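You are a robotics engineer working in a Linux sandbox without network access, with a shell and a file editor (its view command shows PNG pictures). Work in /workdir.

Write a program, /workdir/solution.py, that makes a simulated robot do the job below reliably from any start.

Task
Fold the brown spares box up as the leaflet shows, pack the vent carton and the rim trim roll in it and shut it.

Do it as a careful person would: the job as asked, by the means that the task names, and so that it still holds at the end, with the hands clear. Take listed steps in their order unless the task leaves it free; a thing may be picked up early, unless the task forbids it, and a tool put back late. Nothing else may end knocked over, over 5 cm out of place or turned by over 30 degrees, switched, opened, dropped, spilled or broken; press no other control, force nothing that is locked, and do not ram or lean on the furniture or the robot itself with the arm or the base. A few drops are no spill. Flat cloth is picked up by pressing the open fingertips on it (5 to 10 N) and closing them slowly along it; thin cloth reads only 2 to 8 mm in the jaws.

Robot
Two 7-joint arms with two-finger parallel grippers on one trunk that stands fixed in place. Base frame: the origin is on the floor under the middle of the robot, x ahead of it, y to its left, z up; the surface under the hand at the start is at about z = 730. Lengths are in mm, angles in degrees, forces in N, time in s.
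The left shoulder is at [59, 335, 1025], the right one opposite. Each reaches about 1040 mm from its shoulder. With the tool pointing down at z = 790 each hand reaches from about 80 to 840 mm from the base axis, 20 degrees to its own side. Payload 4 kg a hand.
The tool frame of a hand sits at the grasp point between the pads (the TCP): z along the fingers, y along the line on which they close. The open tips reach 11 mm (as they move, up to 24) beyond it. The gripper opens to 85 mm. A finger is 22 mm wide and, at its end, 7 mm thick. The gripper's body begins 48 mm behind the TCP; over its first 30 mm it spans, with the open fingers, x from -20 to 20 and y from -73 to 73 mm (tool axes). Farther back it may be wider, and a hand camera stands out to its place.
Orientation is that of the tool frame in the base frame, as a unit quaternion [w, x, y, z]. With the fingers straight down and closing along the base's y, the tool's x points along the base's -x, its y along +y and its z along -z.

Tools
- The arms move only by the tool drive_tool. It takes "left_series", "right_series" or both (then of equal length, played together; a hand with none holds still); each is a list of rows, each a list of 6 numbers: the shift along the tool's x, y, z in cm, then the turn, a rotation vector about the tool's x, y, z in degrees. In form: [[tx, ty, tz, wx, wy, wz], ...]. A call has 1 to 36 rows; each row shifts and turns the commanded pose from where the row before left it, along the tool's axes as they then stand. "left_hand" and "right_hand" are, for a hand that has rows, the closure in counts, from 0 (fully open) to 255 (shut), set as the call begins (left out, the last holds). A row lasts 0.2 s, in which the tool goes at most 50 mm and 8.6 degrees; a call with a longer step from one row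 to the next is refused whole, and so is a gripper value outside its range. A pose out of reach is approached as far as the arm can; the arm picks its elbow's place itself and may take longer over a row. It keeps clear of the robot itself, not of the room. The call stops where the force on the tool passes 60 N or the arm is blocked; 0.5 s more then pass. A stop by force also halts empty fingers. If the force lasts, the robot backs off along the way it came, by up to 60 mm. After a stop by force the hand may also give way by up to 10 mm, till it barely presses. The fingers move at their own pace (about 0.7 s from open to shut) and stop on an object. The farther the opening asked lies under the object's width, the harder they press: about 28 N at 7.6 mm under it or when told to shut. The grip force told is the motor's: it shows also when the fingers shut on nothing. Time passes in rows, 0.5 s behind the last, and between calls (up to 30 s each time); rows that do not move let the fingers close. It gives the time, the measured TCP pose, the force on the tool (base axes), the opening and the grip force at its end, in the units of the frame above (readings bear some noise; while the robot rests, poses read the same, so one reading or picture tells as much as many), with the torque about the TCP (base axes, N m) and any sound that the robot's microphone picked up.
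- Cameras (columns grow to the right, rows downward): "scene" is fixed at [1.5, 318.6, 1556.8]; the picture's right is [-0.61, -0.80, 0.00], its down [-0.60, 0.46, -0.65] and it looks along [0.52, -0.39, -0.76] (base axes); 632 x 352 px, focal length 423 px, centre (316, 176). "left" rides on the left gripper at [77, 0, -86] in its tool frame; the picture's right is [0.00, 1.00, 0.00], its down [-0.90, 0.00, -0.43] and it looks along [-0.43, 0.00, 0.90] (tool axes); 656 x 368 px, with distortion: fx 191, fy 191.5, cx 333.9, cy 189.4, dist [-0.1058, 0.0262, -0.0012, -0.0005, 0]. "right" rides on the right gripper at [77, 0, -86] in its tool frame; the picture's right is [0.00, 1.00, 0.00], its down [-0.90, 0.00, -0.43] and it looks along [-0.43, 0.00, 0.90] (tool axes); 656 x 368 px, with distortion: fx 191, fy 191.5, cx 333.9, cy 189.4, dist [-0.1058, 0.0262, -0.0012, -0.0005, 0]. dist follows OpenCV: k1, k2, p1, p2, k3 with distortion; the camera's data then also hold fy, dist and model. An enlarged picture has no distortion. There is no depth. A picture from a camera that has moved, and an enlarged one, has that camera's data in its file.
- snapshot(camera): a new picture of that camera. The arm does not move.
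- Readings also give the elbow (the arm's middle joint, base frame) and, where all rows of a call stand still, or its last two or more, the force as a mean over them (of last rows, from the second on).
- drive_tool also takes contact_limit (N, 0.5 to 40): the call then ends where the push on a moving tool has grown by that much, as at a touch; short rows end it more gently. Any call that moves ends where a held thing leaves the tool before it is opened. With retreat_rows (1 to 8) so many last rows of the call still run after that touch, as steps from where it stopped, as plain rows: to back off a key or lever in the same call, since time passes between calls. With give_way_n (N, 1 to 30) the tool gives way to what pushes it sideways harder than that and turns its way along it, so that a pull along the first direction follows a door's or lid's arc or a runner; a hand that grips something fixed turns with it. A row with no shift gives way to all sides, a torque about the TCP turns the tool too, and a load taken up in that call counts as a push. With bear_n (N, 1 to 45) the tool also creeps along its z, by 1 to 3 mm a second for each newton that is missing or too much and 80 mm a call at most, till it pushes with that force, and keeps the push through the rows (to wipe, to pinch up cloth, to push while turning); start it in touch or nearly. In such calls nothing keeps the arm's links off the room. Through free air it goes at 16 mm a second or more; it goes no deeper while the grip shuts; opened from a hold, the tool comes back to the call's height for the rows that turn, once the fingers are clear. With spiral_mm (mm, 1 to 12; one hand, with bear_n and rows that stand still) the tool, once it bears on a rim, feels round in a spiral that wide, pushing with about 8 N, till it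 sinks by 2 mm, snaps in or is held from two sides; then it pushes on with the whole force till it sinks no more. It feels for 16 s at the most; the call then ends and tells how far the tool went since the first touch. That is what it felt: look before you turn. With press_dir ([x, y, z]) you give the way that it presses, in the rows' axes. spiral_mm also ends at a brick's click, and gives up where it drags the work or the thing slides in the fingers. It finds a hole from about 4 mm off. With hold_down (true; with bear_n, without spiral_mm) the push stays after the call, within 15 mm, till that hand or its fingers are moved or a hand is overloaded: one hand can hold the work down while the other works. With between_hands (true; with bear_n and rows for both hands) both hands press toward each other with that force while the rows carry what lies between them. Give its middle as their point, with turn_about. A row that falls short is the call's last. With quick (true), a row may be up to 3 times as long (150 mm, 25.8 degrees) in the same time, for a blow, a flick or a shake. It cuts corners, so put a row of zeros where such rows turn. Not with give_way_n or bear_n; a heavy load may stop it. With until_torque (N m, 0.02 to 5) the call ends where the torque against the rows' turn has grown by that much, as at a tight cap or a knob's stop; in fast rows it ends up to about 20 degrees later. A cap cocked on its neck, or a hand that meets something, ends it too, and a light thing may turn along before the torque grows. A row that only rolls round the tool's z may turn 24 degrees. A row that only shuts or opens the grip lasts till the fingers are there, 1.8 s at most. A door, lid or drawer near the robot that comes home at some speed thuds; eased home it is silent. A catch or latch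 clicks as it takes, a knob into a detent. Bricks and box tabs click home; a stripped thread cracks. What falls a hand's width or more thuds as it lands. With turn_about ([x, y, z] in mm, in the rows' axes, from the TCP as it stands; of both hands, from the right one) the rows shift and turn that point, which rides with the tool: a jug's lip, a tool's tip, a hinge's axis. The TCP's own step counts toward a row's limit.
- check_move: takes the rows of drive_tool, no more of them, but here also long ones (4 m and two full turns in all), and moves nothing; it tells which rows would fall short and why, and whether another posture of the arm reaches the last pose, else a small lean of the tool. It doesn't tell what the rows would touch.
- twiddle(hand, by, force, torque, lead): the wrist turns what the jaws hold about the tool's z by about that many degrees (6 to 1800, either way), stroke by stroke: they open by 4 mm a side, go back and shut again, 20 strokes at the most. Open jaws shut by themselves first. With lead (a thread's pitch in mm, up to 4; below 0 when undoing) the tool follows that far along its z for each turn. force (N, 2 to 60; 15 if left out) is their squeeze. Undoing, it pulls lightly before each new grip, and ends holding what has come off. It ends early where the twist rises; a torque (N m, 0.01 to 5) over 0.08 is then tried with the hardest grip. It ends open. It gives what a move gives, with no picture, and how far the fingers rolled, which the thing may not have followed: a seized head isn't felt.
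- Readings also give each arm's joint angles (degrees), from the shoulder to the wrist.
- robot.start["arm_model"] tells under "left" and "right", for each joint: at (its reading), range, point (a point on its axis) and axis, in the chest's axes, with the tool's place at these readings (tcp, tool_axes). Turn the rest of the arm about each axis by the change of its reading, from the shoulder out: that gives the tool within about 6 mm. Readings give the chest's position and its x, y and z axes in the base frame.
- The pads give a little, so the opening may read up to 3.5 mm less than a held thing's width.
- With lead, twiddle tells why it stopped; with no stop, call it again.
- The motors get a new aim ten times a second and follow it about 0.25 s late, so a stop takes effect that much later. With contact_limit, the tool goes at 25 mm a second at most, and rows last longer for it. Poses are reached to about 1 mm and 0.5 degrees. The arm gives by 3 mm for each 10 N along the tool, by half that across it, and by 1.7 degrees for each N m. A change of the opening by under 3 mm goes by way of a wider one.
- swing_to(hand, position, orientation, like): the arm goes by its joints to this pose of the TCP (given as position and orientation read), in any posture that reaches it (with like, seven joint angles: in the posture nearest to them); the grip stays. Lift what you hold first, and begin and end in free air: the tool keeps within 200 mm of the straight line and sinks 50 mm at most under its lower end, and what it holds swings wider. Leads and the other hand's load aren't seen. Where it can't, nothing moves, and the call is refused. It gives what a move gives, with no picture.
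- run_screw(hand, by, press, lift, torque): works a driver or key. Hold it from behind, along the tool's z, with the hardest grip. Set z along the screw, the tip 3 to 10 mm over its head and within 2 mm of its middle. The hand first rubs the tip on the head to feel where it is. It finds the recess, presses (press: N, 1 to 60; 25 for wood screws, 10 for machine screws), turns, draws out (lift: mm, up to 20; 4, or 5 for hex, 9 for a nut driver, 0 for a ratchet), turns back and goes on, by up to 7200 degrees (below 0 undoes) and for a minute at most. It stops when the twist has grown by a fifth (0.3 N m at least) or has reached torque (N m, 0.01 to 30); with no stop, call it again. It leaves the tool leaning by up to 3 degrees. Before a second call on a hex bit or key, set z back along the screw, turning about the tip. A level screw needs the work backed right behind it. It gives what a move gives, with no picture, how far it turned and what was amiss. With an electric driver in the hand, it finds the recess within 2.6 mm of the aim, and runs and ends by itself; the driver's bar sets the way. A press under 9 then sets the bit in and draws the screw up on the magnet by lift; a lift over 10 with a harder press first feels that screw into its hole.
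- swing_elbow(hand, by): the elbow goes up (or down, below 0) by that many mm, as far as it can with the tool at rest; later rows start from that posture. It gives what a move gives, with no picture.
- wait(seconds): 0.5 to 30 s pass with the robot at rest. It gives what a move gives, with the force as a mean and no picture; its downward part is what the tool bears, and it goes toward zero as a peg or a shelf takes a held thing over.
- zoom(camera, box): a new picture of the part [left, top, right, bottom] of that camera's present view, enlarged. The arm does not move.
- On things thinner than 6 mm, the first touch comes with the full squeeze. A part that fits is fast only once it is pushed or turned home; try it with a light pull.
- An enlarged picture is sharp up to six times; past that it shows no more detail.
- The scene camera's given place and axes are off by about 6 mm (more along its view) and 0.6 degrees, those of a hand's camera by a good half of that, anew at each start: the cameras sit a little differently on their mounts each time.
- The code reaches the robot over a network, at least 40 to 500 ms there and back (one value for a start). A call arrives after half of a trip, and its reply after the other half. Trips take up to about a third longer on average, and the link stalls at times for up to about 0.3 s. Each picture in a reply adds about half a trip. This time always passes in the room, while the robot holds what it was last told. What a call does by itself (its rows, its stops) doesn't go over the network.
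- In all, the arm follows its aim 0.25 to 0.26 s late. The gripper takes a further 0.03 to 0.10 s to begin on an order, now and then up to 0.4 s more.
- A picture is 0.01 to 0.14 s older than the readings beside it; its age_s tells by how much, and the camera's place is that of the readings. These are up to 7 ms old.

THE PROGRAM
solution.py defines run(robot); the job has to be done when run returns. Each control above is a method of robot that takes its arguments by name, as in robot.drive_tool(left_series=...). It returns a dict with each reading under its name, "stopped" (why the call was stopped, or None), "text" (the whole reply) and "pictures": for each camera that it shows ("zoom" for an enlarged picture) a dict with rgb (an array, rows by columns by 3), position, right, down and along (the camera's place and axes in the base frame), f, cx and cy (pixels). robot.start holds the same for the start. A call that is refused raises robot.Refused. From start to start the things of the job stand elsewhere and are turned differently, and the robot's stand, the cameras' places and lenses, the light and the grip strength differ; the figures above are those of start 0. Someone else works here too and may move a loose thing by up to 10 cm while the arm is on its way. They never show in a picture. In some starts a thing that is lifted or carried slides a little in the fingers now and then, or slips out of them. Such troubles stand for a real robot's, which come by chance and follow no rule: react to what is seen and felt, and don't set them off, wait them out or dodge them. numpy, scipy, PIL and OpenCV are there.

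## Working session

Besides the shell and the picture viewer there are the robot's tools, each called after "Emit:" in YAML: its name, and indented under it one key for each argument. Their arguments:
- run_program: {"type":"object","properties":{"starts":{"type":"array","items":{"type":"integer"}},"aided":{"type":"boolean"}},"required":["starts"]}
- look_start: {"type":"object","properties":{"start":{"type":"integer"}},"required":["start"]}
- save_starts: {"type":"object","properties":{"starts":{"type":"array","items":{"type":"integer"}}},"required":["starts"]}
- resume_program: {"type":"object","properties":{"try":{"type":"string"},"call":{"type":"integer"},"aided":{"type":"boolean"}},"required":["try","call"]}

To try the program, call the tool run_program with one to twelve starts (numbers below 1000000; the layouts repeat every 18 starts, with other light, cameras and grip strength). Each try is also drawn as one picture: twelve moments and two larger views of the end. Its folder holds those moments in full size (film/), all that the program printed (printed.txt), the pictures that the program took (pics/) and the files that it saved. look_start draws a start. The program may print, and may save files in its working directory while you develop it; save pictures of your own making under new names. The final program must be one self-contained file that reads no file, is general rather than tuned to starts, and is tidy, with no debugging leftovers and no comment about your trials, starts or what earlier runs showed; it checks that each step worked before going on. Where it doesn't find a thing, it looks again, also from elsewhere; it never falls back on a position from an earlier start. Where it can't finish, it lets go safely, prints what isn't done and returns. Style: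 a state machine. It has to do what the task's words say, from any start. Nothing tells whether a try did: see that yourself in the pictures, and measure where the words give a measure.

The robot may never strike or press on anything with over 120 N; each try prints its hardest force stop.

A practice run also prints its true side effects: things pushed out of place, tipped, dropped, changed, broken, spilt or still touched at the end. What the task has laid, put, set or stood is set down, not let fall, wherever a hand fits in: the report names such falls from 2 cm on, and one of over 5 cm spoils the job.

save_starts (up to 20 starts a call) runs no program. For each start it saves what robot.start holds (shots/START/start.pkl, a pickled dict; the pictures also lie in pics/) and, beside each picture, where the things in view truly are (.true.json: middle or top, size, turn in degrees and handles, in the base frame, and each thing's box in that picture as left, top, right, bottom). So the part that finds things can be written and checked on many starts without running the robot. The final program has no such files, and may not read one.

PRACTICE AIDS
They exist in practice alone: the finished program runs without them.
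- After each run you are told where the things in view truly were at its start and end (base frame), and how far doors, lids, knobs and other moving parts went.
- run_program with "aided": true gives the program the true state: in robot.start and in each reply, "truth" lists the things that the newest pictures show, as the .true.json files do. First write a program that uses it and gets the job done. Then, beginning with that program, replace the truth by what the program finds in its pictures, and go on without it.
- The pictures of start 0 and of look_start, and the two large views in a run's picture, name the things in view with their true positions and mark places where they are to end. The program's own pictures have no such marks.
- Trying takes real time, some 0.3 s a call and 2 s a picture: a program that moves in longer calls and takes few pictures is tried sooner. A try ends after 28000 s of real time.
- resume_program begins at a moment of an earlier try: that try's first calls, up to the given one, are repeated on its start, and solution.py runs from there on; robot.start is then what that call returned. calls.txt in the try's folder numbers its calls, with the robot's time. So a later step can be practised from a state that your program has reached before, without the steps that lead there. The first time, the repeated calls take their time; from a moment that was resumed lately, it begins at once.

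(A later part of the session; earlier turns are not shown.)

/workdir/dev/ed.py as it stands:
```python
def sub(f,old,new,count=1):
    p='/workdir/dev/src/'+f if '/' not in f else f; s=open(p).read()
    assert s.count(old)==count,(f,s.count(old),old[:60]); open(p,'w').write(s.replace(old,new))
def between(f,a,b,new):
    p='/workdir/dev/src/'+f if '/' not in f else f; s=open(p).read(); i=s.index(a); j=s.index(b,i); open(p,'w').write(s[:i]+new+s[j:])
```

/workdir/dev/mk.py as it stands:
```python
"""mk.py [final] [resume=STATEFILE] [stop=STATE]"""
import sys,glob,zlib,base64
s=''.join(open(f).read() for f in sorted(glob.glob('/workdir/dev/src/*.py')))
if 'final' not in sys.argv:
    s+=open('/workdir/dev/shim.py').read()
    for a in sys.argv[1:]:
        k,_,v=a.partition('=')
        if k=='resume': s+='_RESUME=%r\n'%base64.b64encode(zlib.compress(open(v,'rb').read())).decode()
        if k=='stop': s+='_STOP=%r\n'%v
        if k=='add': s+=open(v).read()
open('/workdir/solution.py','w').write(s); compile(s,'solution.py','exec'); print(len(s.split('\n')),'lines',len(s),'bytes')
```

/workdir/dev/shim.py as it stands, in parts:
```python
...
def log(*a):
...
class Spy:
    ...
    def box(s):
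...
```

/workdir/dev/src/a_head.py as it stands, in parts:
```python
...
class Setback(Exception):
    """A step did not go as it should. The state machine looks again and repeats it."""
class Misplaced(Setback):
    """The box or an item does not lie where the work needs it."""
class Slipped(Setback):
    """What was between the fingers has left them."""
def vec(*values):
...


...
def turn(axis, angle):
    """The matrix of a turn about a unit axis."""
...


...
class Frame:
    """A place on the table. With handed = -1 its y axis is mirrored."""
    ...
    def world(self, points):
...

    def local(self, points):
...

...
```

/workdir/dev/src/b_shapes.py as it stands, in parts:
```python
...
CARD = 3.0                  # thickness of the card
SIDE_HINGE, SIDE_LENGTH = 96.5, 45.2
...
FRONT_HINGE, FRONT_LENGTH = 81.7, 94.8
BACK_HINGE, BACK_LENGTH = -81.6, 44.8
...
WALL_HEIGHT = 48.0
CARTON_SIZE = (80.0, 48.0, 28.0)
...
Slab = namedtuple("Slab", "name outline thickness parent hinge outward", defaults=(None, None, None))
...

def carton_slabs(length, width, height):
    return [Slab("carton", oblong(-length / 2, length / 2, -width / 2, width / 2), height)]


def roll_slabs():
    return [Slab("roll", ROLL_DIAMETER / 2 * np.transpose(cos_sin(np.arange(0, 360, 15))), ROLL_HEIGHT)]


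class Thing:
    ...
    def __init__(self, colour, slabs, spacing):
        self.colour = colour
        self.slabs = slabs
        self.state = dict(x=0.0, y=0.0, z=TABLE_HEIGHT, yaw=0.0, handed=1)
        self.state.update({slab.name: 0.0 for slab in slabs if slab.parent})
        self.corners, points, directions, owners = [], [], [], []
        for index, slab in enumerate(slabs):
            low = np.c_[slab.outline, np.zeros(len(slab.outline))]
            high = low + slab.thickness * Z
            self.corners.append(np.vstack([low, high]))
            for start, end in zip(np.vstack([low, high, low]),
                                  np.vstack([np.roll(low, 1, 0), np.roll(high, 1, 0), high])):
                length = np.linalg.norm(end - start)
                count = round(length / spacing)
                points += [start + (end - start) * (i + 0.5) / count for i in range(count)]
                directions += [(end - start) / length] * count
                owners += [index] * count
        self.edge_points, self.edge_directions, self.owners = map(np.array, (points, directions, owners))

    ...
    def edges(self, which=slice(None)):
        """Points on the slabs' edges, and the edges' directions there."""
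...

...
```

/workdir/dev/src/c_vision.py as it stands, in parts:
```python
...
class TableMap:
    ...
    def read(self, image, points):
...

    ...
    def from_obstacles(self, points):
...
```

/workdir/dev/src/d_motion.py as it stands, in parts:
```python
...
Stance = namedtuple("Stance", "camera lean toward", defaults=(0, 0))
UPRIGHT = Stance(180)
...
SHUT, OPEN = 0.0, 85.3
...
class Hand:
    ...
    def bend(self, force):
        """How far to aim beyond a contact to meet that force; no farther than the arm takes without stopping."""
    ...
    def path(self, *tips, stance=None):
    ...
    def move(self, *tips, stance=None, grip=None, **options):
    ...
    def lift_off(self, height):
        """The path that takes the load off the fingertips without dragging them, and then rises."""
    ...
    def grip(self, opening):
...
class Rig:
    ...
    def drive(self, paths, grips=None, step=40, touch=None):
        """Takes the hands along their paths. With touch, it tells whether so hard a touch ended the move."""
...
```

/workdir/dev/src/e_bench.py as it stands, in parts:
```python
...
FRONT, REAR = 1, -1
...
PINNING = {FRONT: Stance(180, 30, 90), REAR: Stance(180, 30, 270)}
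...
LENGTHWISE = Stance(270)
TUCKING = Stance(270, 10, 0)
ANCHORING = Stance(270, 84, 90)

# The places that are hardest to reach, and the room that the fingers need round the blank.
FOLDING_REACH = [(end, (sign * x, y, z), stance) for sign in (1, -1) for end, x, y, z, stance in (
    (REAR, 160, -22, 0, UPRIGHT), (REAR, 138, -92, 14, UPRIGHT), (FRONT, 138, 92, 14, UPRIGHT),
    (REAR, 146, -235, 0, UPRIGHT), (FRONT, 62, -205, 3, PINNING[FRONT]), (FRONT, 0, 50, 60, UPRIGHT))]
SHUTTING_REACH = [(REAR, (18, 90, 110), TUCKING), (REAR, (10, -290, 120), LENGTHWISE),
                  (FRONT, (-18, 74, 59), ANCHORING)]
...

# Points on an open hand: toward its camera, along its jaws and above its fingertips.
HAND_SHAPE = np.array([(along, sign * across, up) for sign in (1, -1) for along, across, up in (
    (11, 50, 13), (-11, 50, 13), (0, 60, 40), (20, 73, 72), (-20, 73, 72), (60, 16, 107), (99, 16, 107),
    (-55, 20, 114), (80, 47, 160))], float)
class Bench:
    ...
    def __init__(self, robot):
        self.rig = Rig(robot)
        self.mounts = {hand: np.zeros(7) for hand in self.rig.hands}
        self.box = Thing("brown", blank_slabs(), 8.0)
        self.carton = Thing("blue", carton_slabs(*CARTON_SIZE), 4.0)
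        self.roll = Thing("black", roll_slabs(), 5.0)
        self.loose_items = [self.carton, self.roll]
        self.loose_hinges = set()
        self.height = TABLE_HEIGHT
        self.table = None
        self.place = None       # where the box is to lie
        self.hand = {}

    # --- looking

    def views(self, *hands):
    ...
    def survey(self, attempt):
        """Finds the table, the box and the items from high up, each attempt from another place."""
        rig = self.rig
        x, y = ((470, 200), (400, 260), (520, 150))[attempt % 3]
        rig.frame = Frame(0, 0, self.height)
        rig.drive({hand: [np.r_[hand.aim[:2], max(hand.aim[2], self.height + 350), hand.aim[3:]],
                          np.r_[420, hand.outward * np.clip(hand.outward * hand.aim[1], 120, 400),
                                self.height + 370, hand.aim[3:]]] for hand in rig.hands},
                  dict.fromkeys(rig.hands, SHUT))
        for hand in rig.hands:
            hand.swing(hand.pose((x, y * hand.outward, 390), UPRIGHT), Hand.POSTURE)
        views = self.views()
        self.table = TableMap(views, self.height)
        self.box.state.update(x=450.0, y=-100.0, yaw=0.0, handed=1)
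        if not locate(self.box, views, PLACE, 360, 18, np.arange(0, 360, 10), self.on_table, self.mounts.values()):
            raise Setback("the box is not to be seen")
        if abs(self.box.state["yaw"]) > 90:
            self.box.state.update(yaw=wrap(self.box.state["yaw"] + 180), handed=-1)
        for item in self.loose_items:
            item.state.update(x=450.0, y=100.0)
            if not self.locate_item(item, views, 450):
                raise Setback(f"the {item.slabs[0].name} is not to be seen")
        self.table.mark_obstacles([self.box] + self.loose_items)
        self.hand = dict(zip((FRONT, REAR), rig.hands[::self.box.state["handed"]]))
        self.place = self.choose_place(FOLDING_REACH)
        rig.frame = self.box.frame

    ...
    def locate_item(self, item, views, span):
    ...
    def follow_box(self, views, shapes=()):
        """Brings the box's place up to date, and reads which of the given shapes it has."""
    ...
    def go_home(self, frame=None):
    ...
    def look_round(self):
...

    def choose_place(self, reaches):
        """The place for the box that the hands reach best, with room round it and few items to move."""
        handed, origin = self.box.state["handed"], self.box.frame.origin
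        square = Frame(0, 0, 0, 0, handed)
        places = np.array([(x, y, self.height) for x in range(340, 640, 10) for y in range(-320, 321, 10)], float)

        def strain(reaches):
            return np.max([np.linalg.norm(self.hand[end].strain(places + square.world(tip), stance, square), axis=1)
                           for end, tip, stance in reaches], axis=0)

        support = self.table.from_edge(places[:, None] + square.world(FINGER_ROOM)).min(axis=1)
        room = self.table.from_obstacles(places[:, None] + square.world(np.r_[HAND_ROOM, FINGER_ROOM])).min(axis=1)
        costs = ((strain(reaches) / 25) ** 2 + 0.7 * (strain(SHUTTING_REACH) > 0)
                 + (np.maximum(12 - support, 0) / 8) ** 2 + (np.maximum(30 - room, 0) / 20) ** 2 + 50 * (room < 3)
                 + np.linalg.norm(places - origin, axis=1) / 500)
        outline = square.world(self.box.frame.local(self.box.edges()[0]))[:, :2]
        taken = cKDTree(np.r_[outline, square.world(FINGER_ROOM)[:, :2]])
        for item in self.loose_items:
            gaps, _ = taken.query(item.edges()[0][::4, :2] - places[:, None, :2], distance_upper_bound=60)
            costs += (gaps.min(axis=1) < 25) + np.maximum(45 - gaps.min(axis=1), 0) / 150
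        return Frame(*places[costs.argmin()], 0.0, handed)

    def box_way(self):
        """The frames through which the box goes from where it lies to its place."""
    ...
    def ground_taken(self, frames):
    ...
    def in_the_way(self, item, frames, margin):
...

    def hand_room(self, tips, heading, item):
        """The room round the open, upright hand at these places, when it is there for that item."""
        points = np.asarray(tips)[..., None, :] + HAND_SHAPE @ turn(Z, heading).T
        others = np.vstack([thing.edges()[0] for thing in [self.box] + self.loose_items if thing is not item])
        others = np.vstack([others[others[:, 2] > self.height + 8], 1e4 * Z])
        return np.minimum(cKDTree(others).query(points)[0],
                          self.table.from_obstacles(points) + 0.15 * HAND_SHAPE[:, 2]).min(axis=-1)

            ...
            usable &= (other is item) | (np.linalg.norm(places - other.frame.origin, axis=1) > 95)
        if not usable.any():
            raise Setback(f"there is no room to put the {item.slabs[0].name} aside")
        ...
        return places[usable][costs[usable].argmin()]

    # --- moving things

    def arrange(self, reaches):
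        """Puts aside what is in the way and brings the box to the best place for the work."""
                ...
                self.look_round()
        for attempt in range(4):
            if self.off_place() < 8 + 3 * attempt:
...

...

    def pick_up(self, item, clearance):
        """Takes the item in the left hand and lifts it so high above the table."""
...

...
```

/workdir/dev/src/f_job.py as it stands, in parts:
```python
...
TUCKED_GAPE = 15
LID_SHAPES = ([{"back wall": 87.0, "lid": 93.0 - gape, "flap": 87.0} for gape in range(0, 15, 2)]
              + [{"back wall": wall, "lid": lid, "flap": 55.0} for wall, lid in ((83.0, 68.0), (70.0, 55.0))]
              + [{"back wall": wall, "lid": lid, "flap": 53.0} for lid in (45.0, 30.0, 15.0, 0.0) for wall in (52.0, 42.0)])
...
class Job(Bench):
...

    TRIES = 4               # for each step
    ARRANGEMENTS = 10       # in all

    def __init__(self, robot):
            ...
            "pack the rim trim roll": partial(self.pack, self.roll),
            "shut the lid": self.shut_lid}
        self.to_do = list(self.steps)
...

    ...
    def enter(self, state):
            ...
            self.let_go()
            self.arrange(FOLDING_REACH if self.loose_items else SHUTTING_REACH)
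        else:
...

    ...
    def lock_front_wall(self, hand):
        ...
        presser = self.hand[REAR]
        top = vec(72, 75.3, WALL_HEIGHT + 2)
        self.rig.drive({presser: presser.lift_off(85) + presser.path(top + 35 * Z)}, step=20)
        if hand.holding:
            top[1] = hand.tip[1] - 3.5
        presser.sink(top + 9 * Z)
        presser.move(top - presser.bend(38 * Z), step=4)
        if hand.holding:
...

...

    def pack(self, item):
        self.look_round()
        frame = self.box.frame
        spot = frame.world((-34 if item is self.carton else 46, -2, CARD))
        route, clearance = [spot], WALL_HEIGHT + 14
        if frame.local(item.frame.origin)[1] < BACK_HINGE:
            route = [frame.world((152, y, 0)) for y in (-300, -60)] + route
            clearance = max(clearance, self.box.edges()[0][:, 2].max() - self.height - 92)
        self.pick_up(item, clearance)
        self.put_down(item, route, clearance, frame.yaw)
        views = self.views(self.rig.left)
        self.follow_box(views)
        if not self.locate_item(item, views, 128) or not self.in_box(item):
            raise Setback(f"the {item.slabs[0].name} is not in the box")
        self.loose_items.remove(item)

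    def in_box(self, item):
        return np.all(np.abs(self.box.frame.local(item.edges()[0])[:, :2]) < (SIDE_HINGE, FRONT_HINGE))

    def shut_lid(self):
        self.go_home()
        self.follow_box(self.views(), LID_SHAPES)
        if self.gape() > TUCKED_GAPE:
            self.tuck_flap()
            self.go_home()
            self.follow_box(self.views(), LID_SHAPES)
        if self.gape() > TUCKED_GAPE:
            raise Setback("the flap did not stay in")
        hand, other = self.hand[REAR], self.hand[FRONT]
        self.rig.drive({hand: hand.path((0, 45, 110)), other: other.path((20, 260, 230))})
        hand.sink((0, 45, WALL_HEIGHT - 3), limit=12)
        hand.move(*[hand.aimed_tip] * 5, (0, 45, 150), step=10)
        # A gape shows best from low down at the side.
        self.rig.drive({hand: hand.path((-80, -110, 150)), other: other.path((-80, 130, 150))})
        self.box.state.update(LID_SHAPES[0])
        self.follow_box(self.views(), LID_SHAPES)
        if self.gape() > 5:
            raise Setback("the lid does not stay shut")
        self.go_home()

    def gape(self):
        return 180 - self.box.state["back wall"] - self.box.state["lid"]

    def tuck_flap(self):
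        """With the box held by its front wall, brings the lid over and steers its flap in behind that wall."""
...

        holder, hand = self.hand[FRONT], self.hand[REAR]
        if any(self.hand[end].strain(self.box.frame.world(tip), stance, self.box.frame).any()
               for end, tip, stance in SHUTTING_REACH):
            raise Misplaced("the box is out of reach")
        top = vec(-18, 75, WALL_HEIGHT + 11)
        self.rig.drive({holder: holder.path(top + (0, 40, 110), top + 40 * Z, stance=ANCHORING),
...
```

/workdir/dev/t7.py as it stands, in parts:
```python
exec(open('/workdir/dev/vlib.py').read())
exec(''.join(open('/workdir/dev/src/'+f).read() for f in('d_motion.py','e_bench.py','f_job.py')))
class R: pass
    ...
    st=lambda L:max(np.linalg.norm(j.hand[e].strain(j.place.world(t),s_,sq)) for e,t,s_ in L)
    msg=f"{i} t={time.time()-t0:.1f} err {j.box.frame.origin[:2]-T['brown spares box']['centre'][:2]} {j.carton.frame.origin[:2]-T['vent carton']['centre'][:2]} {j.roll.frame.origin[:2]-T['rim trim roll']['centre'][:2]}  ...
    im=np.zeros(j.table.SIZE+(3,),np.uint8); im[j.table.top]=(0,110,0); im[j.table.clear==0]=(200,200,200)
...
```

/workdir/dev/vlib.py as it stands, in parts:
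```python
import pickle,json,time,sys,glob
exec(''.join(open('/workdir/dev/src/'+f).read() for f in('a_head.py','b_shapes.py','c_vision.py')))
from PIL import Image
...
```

```bash
cd /workdir; cp -r dev/src dev/src_ctx5; cat > /tmp/e1.py <<'EOF'
exec(open('/workdir/dev/ed.py').read())
between('e_bench.py','# The places that are hardest to reach','# Points on an open hand','''# What a stage of the work needs of the box's place: the points that are hardest to reach,
# those that need the table under them and those that have to be clear of other things.
Needs = namedtuple("Needs", "reaches support room")
FINGER_ROOM = [(152, -22, 0), (-152, -22, 0), (140, -235, 0), (-140, -235, 0),
               (140, 120, 0), (-140, 120, 0), (0, 190, 0), (0, -335, 0)]
FOLDING = Needs(
    [(end, (sign * x, y, z), stance) for sign in (1, -1) for end, x, y, z, stance in (
        (REAR, 160, -22, 0, UPRIGHT), (REAR, 138, -92, 14, UPRIGHT), (FRONT, 138, 92, 14, UPRIGHT),
        (REAR, 146, -235, 0, UPRIGHT), (FRONT, 62, -205, 3, PINNING[FRONT]), (FRONT, 0, 50, 60, UPRIGHT))],
    FINGER_ROOM, FINGER_ROOM + [(185, y, 0) for y in range(-260, 121, 76)])
SHUTTING = Needs(
    [(REAR, (18, 90, 110), TUCKING), (REAR, (10, -290, 120), LENGTHWISE), (FRONT, (-18, 74, 59), ANCHORING)],
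    [(x, y, 0) for x in (-110, 110) for y in (-100, 100)], [(100, y, 0) for y in range(-300, 301, 75)])

# Places from which the left hand can look for an item that it has lost sight of.
LOOKOUTS = [(470, 200, 330), (380, 350, 300), (620, 300, 280), (400, 0, 300)]

''')
sub('e_bench.py','self.choose_place(FOLDING_REACH)','self.choose_place(FOLDING)')
sub('e_bench.py','''        self.hand = {}

''','''        self.hand = {}
        self.taken_from = None  # where the item in the hand came from

''')
between('e_bench.py','    def choose_place(','        outline = square.world','''    def choose_place(self, needs):
        """The place for the box that the hands reach best, with room round it and few items to move."""
        handed, origin = self.box.state["handed"], self.box.frame.origin
        square = Frame(0, 0, 0, 0, handed)
        places = np.array([(x, y, self.height) for x in range(340, 640, 10) for y in range(-320, 321, 10)], float)

        def strain(reaches):
            return np.max([np.linalg.norm(self.hand[end].strain(places + square.world(tip), stance, square), axis=1)
                           for end, tip, stance in reaches], axis=0)

        support = self.table.from_edge(places[:, None] + square.world(needs.support)).min(axis=1)
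        room = self.table.from_obstacles(places[:, None] + square.world(needs.room)).min(axis=1)
        costs = ((strain(needs.reaches) / 25) ** 2 + 0.7 * (strain(SHUTTING.reaches) > 0)
                 + (np.maximum(12 - support, 0) / 8) ** 2 + (np.maximum(30 - room, 0) / 20) ** 2 + 50 * (room < 3)
                 + np.linalg.norm(places - origin, axis=1) / 500)
''')
between('e_bench.py','    def hand_room(','    # --- moving things','''    def things_besides(self, item):
        """The edges of what stands up from the table, but for that item."""
        things = [thing for thing in (self.box, self.carton, self.roll) if thing is not item]
        points = np.vstack([thing.edges()[0] for thing in things])
        return cKDTree(points[points[:, 2] > self.height + 8])

    def hand_room(self, tips, heading, item):
        """The room round the open, upright hand at these places, when it is there for that item."""
        points = np.asarray(tips)[..., None, :] + HAND_SHAPE @ turn(Z, heading).T
        return np.minimum(self.things_besides(item).query(points)[0],
                          self.table.from_obstacles(points) + 0.15 * HAND_SHAPE[:, 2]).min(axis=-1)

    def item_room(self, places, yaw, item):
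        """The room round the item if it lay at these places."""
        outline = item.edge_points[::3] @ turn(Z, yaw).T
        return self.things_besides(item).query(places[:, None] + outline, distance_upper_bound=40)[0].min(axis=1)

    def grasp_heading(self, item):
        """The camera's heading with which the left hand has most room to take the item."""
        headings = np.arange(180, 450, 30) if item is self.roll else (item.state["yaw"] - 165) % 180 + vec(165, 345)
        return max(headings[headings < 455], key=lambda heading: (
            min(self.hand_room(item.frame.origin, heading, item), 25) - (heading - 180) / 40))

    def parking_place(self, item, frames):
        places = np.array([(x, y, self.height) for x in range(240, 800, 10) for y in range(-100, 600, 10)], float)
        rim = places[:, None] + item.edge_points[::3]
        gaps = self.ground_taken(frames).query(rim[..., :2], distance_upper_bound=60)[0].min(axis=1)
        from_edge = self.table.from_edge(rim).min(axis=1)
        usable = ((gaps > 20) & (from_edge > 15) & (self.table.from_obstacles(places) > 60)
                  & (self.hand_room(places, 180, item) > 18) & (self.item_room(places, 0, item) > 12)
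                  & (places[:, 1] > self.place.origin[1]))
        for frame in frames:
            x, y, _ = frame.local(places).T
            usable &= (np.abs(x) > 140) | (y > 180) | (y < -320)
        if not usable.any():
            raise Setback(f"there is no room to put the {item.name} aside")
        costs = (np.linalg.norm(places - item.frame.origin, axis=1) + 4 * np.maximum(45 - gaps, 0)
                 + 3 * np.maximum(60 - from_edge, 0)
                 + 5 * np.linalg.norm(self.rig.left.strain(places, UPRIGHT, Frame(0, 0, 0)), axis=1))
        return places[usable][costs[usable].argmin()]

''')
between('e_bench.py','    def arrange(','        for attempt in range(4):','''    def arrange(self, needs):
        """Puts aside what is in the way and brings the box to the best place for the work."""
        self.look_round()
        self.place = self.choose_place(needs)
        for item in self.loose_items:
            if self.in_the_way(item, self.box_way(), 8) or self.in_the_way(item, [self.place], 20):
                self.pick_up(item)
                spot = self.parking_place(item, self.box_way())
                self.carry(item, [spot], 34)
                if not self.set_down(item, spot):
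                    raise Setback(f"the {item.name} met something on its way down")
                self.look_round()
''')
s=open('/workdir/dev/src/e_bench.py').read()
s=s[:s.index('    def pick_up(')]+'''    def search_for(self, item):
        """Looks for the item from one place after another."""
        hand = self.rig.left
        for lookout in LOOKOUTS:
            self.rig.drive({hand: hand.lift_off(230) + hand.path(lookout, stance=UPRIGHT)})
            if self.locate_item(item, self.views(hand), 400):
                return
        raise Setback(f"the {item.name} is not to be seen")

    def hover_over(self, item):
        """Brings the open left hand close over the item, following it if it turns out to lie elsewhere."""
        rig, hand = self.rig, self.rig.left
        height = 220
        for _ in range(7):
            spot = rig.frame.local(item.frame.origin) * (1, 1, 0)
            rise = hand.lift_off(height) if hand.tip[2] < height - 10 else []
            rig.drive({hand: rise + hand.path(spot + height * Z, stance=Stance(self.grasp_heading(item)))},
                      {hand: OPEN})
            if not self.locate_item(item, self.views(hand), 128):
                self.search_for(item)
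                height = 220
                continue
            shift = np.linalg.norm((rig.frame.local(item.frame.origin) - spot)[:2])
            if height == 60 and shift < 5:
                return
            height = 60 if shift < 30 else 220
        raise Setback(f"the {item.name} does not lie still")

    def pick_up(self, item):
        """Takes the item in the left hand."""
        rig, hand = self.rig, self.rig.left
        rig.frame = Frame(0, 0, self.height)
        x, y, _ = self.box.frame.origin
        rig.right.move((x, min(y - 280, item.state["y"] - 300, -300), 260), stance=UPRIGHT)
        for _ in range(3):
            self.hover_over(item)
            spot = rig.frame.local(item.frame.origin) + 2 * Z
            hand.move(spot + 45 * Z)
            if not hand.move(spot, touch=6, step=5):
                hand.grip(item.width - 12)
                if hand.holding and abs(hand.opening - item.width) < 7:
                    self.taken_from = spot
                    return
                hand.grip(OPEN)
        raise Setback(f"the {item.name} is not between the fingers")

    def carry(self, item, route, clearance, yaw=0.0):
        """Carries the item along the route (base frame), so high above the table."""
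        hand, up = self.rig.left, (clearance + 2) * Z
        self.rig.frame = Frame(0, 0, self.height)
        hand.move(hand.aimed_tip * (1, 1, 0) + up, step=20)
        hand.move(*(point * (1, 1, 0) + up for point in route), stance=Stance(180 + yaw), step=25)
        if not hand.holding or abs(hand.opening - item.width) > 12:
            raise Slipped(f"the {item.name} slipped from the fingers")

    def set_down(self, item, place, yaw=0.0):
        """Lowers the item until it stands, and lets go of it. Keeps it and says no if it is stopped too early."""
        hand = self.rig.left
        spot = place + (2 - self.height) * Z
        hand.move(spot - 5 * Z, touch=5)
        if hand.tip[2] > spot[2] + 16:
            return False
        hand.grip(item.width + 14)
        self.taken_from = None
        item.state.update(x=place[0], y=place[1], z=place[2], yaw=yaw)
        hand.move(spot + 70 * Z, step=20)
        hand.move(spot * (1, 1, 0) + 230 * Z)
        return True

    def let_go(self):
        """Puts an item in the hand back where it came from, opens what else is held and lifts both hands clear."""
        rig, left = self.rig, self.rig.left
        rig.frame = Frame(0, 0, self.height)
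        spot, self.taken_from = self.taken_from, None
        if spot is not None and left.holding:
            with suppress(Setback):
                rig.drive({left: left.lift_off(80) + left.path(spot + 80 * Z)}, step=25)
            with suppress(Setback):
                left.move(left.aimed_tip * (1, 1, 0) - 3 * Z, touch=5)
        middle = (left.tip[1] + rig.right.tip[1]) / 2
        for hand in sorted(rig.hands, key=lambda hand: -hand.tip[2]):
            with suppress(Setback):
                if hand.opening > 1.5:
                    hand.grip(min(hand.opening + 20, OPEN))
            with suppress(Setback):
                rig.drive({hand: hand.lift_off(130)}, step=25)
            x, y, z = hand.tip
            y += hand.outward * max(0.0, 150 - hand.outward * (y - middle))
            hand.move((x, y, max(z, 210)), stance=Stance(hand.aim[3]))

'''
open('/workdir/dev/src/e_bench.py','w').write(s)
sub('e_bench.py','item.slabs[0].name','item.name')
sub('b_shapes.py','''        self.slabs = slabs
''','''        self.slabs = slabs
        self.name = slabs[0].name
        self.width = np.ptp(np.array(slabs[0].outline)[:, 1])
''')
sub('f_job.py','self.arrange(FOLDING_REACH if self.loose_items else SHUTTING_REACH)','self.arrange(SHUTTING if self.to_do == ["shut the lid"] else FOLDING)')
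sub('f_job.py','''        top = vec(72, 75.3, WALL_HEIGHT + 2)''','''        top = vec(72, 78, WALL_HEIGHT + 2)''')
sub('f_job.py','''            top[1] = hand.tip[1] - 3.5''','''            top[1] = hand.tip[1] - 1''')
sub('f_job.py','''presser.move(top - presser.bend(38 * Z), step=4)''','''presser.move(top - presser.bend(vec(0, -8 * hand.holding, 38)), step=4)''')
between('f_job.py','    def pack(self','    def gape(','''    def pack(self, item):
        self.look_round()
        if not self.in_box(item) or self.hand_room(item.frame.origin, self.grasp_heading(item), item) > 5:
            self.pick_up(item)
            self.put_in_box(item)
        views = self.views(self.rig.left)
        self.follow_box(views)
        if not self.locate_item(item, views, 128) or not self.in_box(item):
            raise Setback(f"the {item.name} is not in the box")
        self.loose_items.remove(item)

    def put_in_box(self, item):
        """Carries the item over a wall, round the lid if that is in the way, and sets it on the floor."""
        frame, route, clearance = self.box.frame, [], WALL_HEIGHT + 12
        if frame.local(item.frame.origin)[1] < BACK_HINGE:
            route = [frame.world((152, y, 0)) for y in (-300, -60)]
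            clearance = max(clearance, self.box.edges()[0][:, 2].max() - self.height - 92)
        for _ in range(4):
            frame, spot = self.box.frame, self.packing_place(item)
            self.carry(item, route + [spot], clearance, frame.yaw)
            self.follow_box(self.views())
            self.rig.frame, route = Frame(0, 0, self.height), []
            if np.linalg.norm(self.box.frame.origin - frame.origin) < 8 and self.set_down(item, spot, frame.yaw):
                return
        raise Setback(f"the {item.name} does not go into the box")

    def packing_place(self, item):
        """A spot on the box's floor that leaves room for the wings, the flap and the other item."""
        frame = self.box.frame
        wanted = vec(-34 if item is self.carton else 46, -2, CARD)
        spots = np.array([(x, y, CARD) for x in range(-46, 47, 4) for y in range(-26, 23, 4)], float)
        places = frame.world(spots)
        room = np.minimum(self.item_room(places, frame.yaw, item), self.hand_room(places, 180 + frame.yaw, item))
        return places[np.argmax(np.minimum(room, 10) - np.linalg.norm(spots - wanted, axis=1) / 30)]

    def in_box(self, item):
        return np.all(np.abs(self.box.frame.local(item.edges()[0])[:, :2]) < (SIDE_HINGE, FRONT_HINGE))

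    def check_packing(self):
        """Looks whether both items are still in the box, and goes back to packing if not."""
        self.go_home()
        self.follow_box(self.views())
        x, y, _ = self.box.frame.origin
        self.rig.frame = Frame(0, 0, self.height)
        self.rig.drive({self.rig.left: self.rig.left.path((x, y, 230)),
                        self.rig.right: self.rig.right.path((x, min(y - 280, -300), 260))})
        views = self.views(self.rig.left)
        for step, item in (("pack the rim trim roll", self.roll), ("pack the vent carton", self.carton)):
            if not self.locate_item(item, views, 128) or not self.in_box(item):
                self.to_do.insert(0, step)
                self.loose_items.append(item)
        if self.loose_items:
            raise Setback("an item is no longer in the box")

    def shut_lid(self):
        self.go_home()
        self.follow_box(self.views(), LID_SHAPES)
        if self.gape() > TUCKED_GAPE:
            self.tuck_flap()
            self.go_home()
            self.follow_box(self.views(), LID_SHAPES)
        if self.gape() > TUCKED_GAPE:
            raise Setback("the flap did not stay in")
        hand, other = self.hand[REAR], self.hand[FRONT]
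        self.rig.drive({hand: hand.path((0, 45, 110)), other: other.path((20, 260, 230))})
        hand.move((0, 45, WALL_HEIGHT - 3), touch=12, step=5)
        hand.move(*[hand.aimed_tip] * 5, (0, 45, 150), step=10)
        # A gape shows best from low down at the side.
        self.rig.drive({hand: hand.path((-80, -110, 150)), other: other.path((-80, 130, 150))})
        self.box.state.update(LID_SHAPES[0])
        self.follow_box(self.views(), LID_SHAPES)
        if self.gape() > 5:
            raise Setback("the lid does not stay shut")
        self.go_home()

''')
sub('f_job.py','''        if any(self.hand[end].strain(self.box.frame.world(tip), stance, self.box.frame).any()
               for end, tip, stance in SHUTTING_REACH):
            raise Misplaced("the box is out of reach")
''','''        self.place = self.choose_place(SHUTTING)
        if np.linalg.norm(self.place.origin - self.box.frame.origin) > 18 or abs(self.box.state["yaw"]) > 10:
            raise Misplaced("the box is hard to reach")
''')
sub('f_job.py','''            "shut the lid": self.shut_lid}''','''            "check the packing": self.check_packing,
            "shut the lid": self.shut_lid}''')
sub('f_job.py','TRIES = 4  ','TRIES = 5  ')
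EOF
python3 /tmp/e1.py; sed -i 's/st(FOLDING_REACH)/st(FOLDING.reaches)/; s/st(SHUTTING_REACH)/st(SHUTTING.reaches)/; s/j.place.world(HAND_ROOM)/j.place.world(FOLDING.room)/' dev/t7.py; python3 dev/t7.py 2 3 5 6 9 17; grep -n "lift_off\|47" runs/047_start4/log.txt | tail -5 | cut -c1-200; grep shut_lid runs/047_start4/log.txt | cut -c1-120
```

```text
2 t=4.8 err [ 1.02 -0.41] [ 0.74 -1.18] [-0.15  0.86] place [ 440. -200.] strain 28 0 room 11 edge 92 sweep 56/143 park black [530.  50.]
3 t=4.0 err [-1.42 -2.01] [-1.61 -0.57] [-0.52 -2.1 ] place [400.  50.] strain 27 0 room 19 edge 52 sweep 66/66 park blue [330. 300.]
5 t=4.3 err [-2.54 -0.88] [-1.9  -0.17] [-2.33  1.6 ] place [380.  70.] strain 30 0 room 11 edge 12 sweep 35/35 park blue [610. 160.] park black [690. 170.]
6 t=5.2 err [-1.23 -3.65] [-1.42 -3.61] [-3.04 -1.63] place [ 450. -140.] strain 1 34 room 33 edge 25 sweep 52/52 park blue [680. 120.] park black [760. 130.]
9 t=4.1 err [-1.47 -0.24] [-0.24  0.18] [-1.01 -2.65] place [ 440. -130.] strain 0 21 room 18 edge 96 sweep 39/39
17 t=5.2 err [-1.92 -3.49] [-3.   -3.39] [-2.12 -1.87] place [ 450. -150.] strain 8 43 room 133 edge 10 sweep 16/16 park blue [390. 220.] park black [750. 190.]
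24:   [37] t=675/470 LOOK q=0.91 est (462.3,-12.1,729.6) -1.4 fw=89 wt=86 iw=94 bw=87 l=90 f=87 fs=89 ffe=90 fbe=90 fw=102 ns=89 nfe=75 nbe=76 nw=100 | box [462.0, -11.0, 731.0] 179.0 0 NS=90 FS=90 NF
25:== END [37] t=675/470 [] NS=90 FS=90 NFE=90? FFE=90? NBE=89 FBE=89? FW=89 WT=92 IW=87 BW=87 LID=94 NW=96 FWg=96? FL=86 box [462.0, -11.0, 731.0] 179.0 0 | est (462.3,-12.1,729.6) -1.4 fw=89 wt=86 i
   [30] t=664/456 shut_lid r [  2.2  45.4 109.7] e[ 2.2  0.4 -0.3] F[-0.1 -0.3 -0.9] w0.1 l [ 19.1 260.9 229.7] e[-0.9  
   [31] t=668/461 shut_lid r [ 0.1 44.2 46.1] e[ 0.1 -0.8  1.1] F[ 0.2  0.3 -0.1] w0.1 NS=90 FS=90 NFE=90? FFE=90? NBE=8
   [32] t=671/463 shut_lid r [  0.   46.  111.4] e[0.  1.  1.4] F[-0.1  0.1  0.1] w0.1 NS=90 FS=90 NFE=90? FFE=90? NBE=8
```

```bash
cd /workdir; cat > /tmp/e2.py <<'EOF'
exec(open('/workdir/dev/ed.py').read())
between('f_job.py','    def check_packing(','    def shut_lid(','')
sub('f_job.py','''            "check the packing": self.check_packing,
''','')
sub('f_job.py','''        self.loose_items.remove(item)
''','''        self.loose_items.remove(item)
        for other in (self.carton, self.roll):
            if other not in self.loose_items and self.locate_item(other, views, 128) and not self.in_box(other):
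                self.loose_items.append(other)
                self.to_do.insert(1, f"pack the {other.name}")
''')
sub('b_shapes.py','Slab("carton",','Slab("vent carton",')
sub('b_shapes.py','Slab("roll",','Slab("rim trim roll",')
sub('b_shapes.py','''def carton_slabs(length, width, height):
    return''','''def carton_slabs():
    length, width, height = CARTON_SIZE
    return''')
sub('e_bench.py','carton_slabs(*CARTON_SIZE)','carton_slabs()')
EOF
python3 /tmp/e2.py; python3 dev/mk.py; cat > dev/sm.sh <<'EOF'
#!/bin/bash
# sm.sh RUN : one-screen summary of each try of a run
for d in /workdir/runs/$1*; do echo "--- $(basename $d): $(tail -1 $d/printed.txt | cut -c1-150)"
grep -e '!!' -e Traceback -e Error -e '== END' $d/log.txt | sed -E 's/\| est.*//; s/ +/ /g' | cut -c1-230 | head -${N:-12}
grep TEXT $d/log.txt | grep -v -e 'as much as was asked' -e 'heard: click' | cut -c9-130 | sort | uniq -c | sort -rn | head -${M:-4}
done
EOF
chmod +x dev/sm.sh
```

```text
1676 lines 83743 bytes
```

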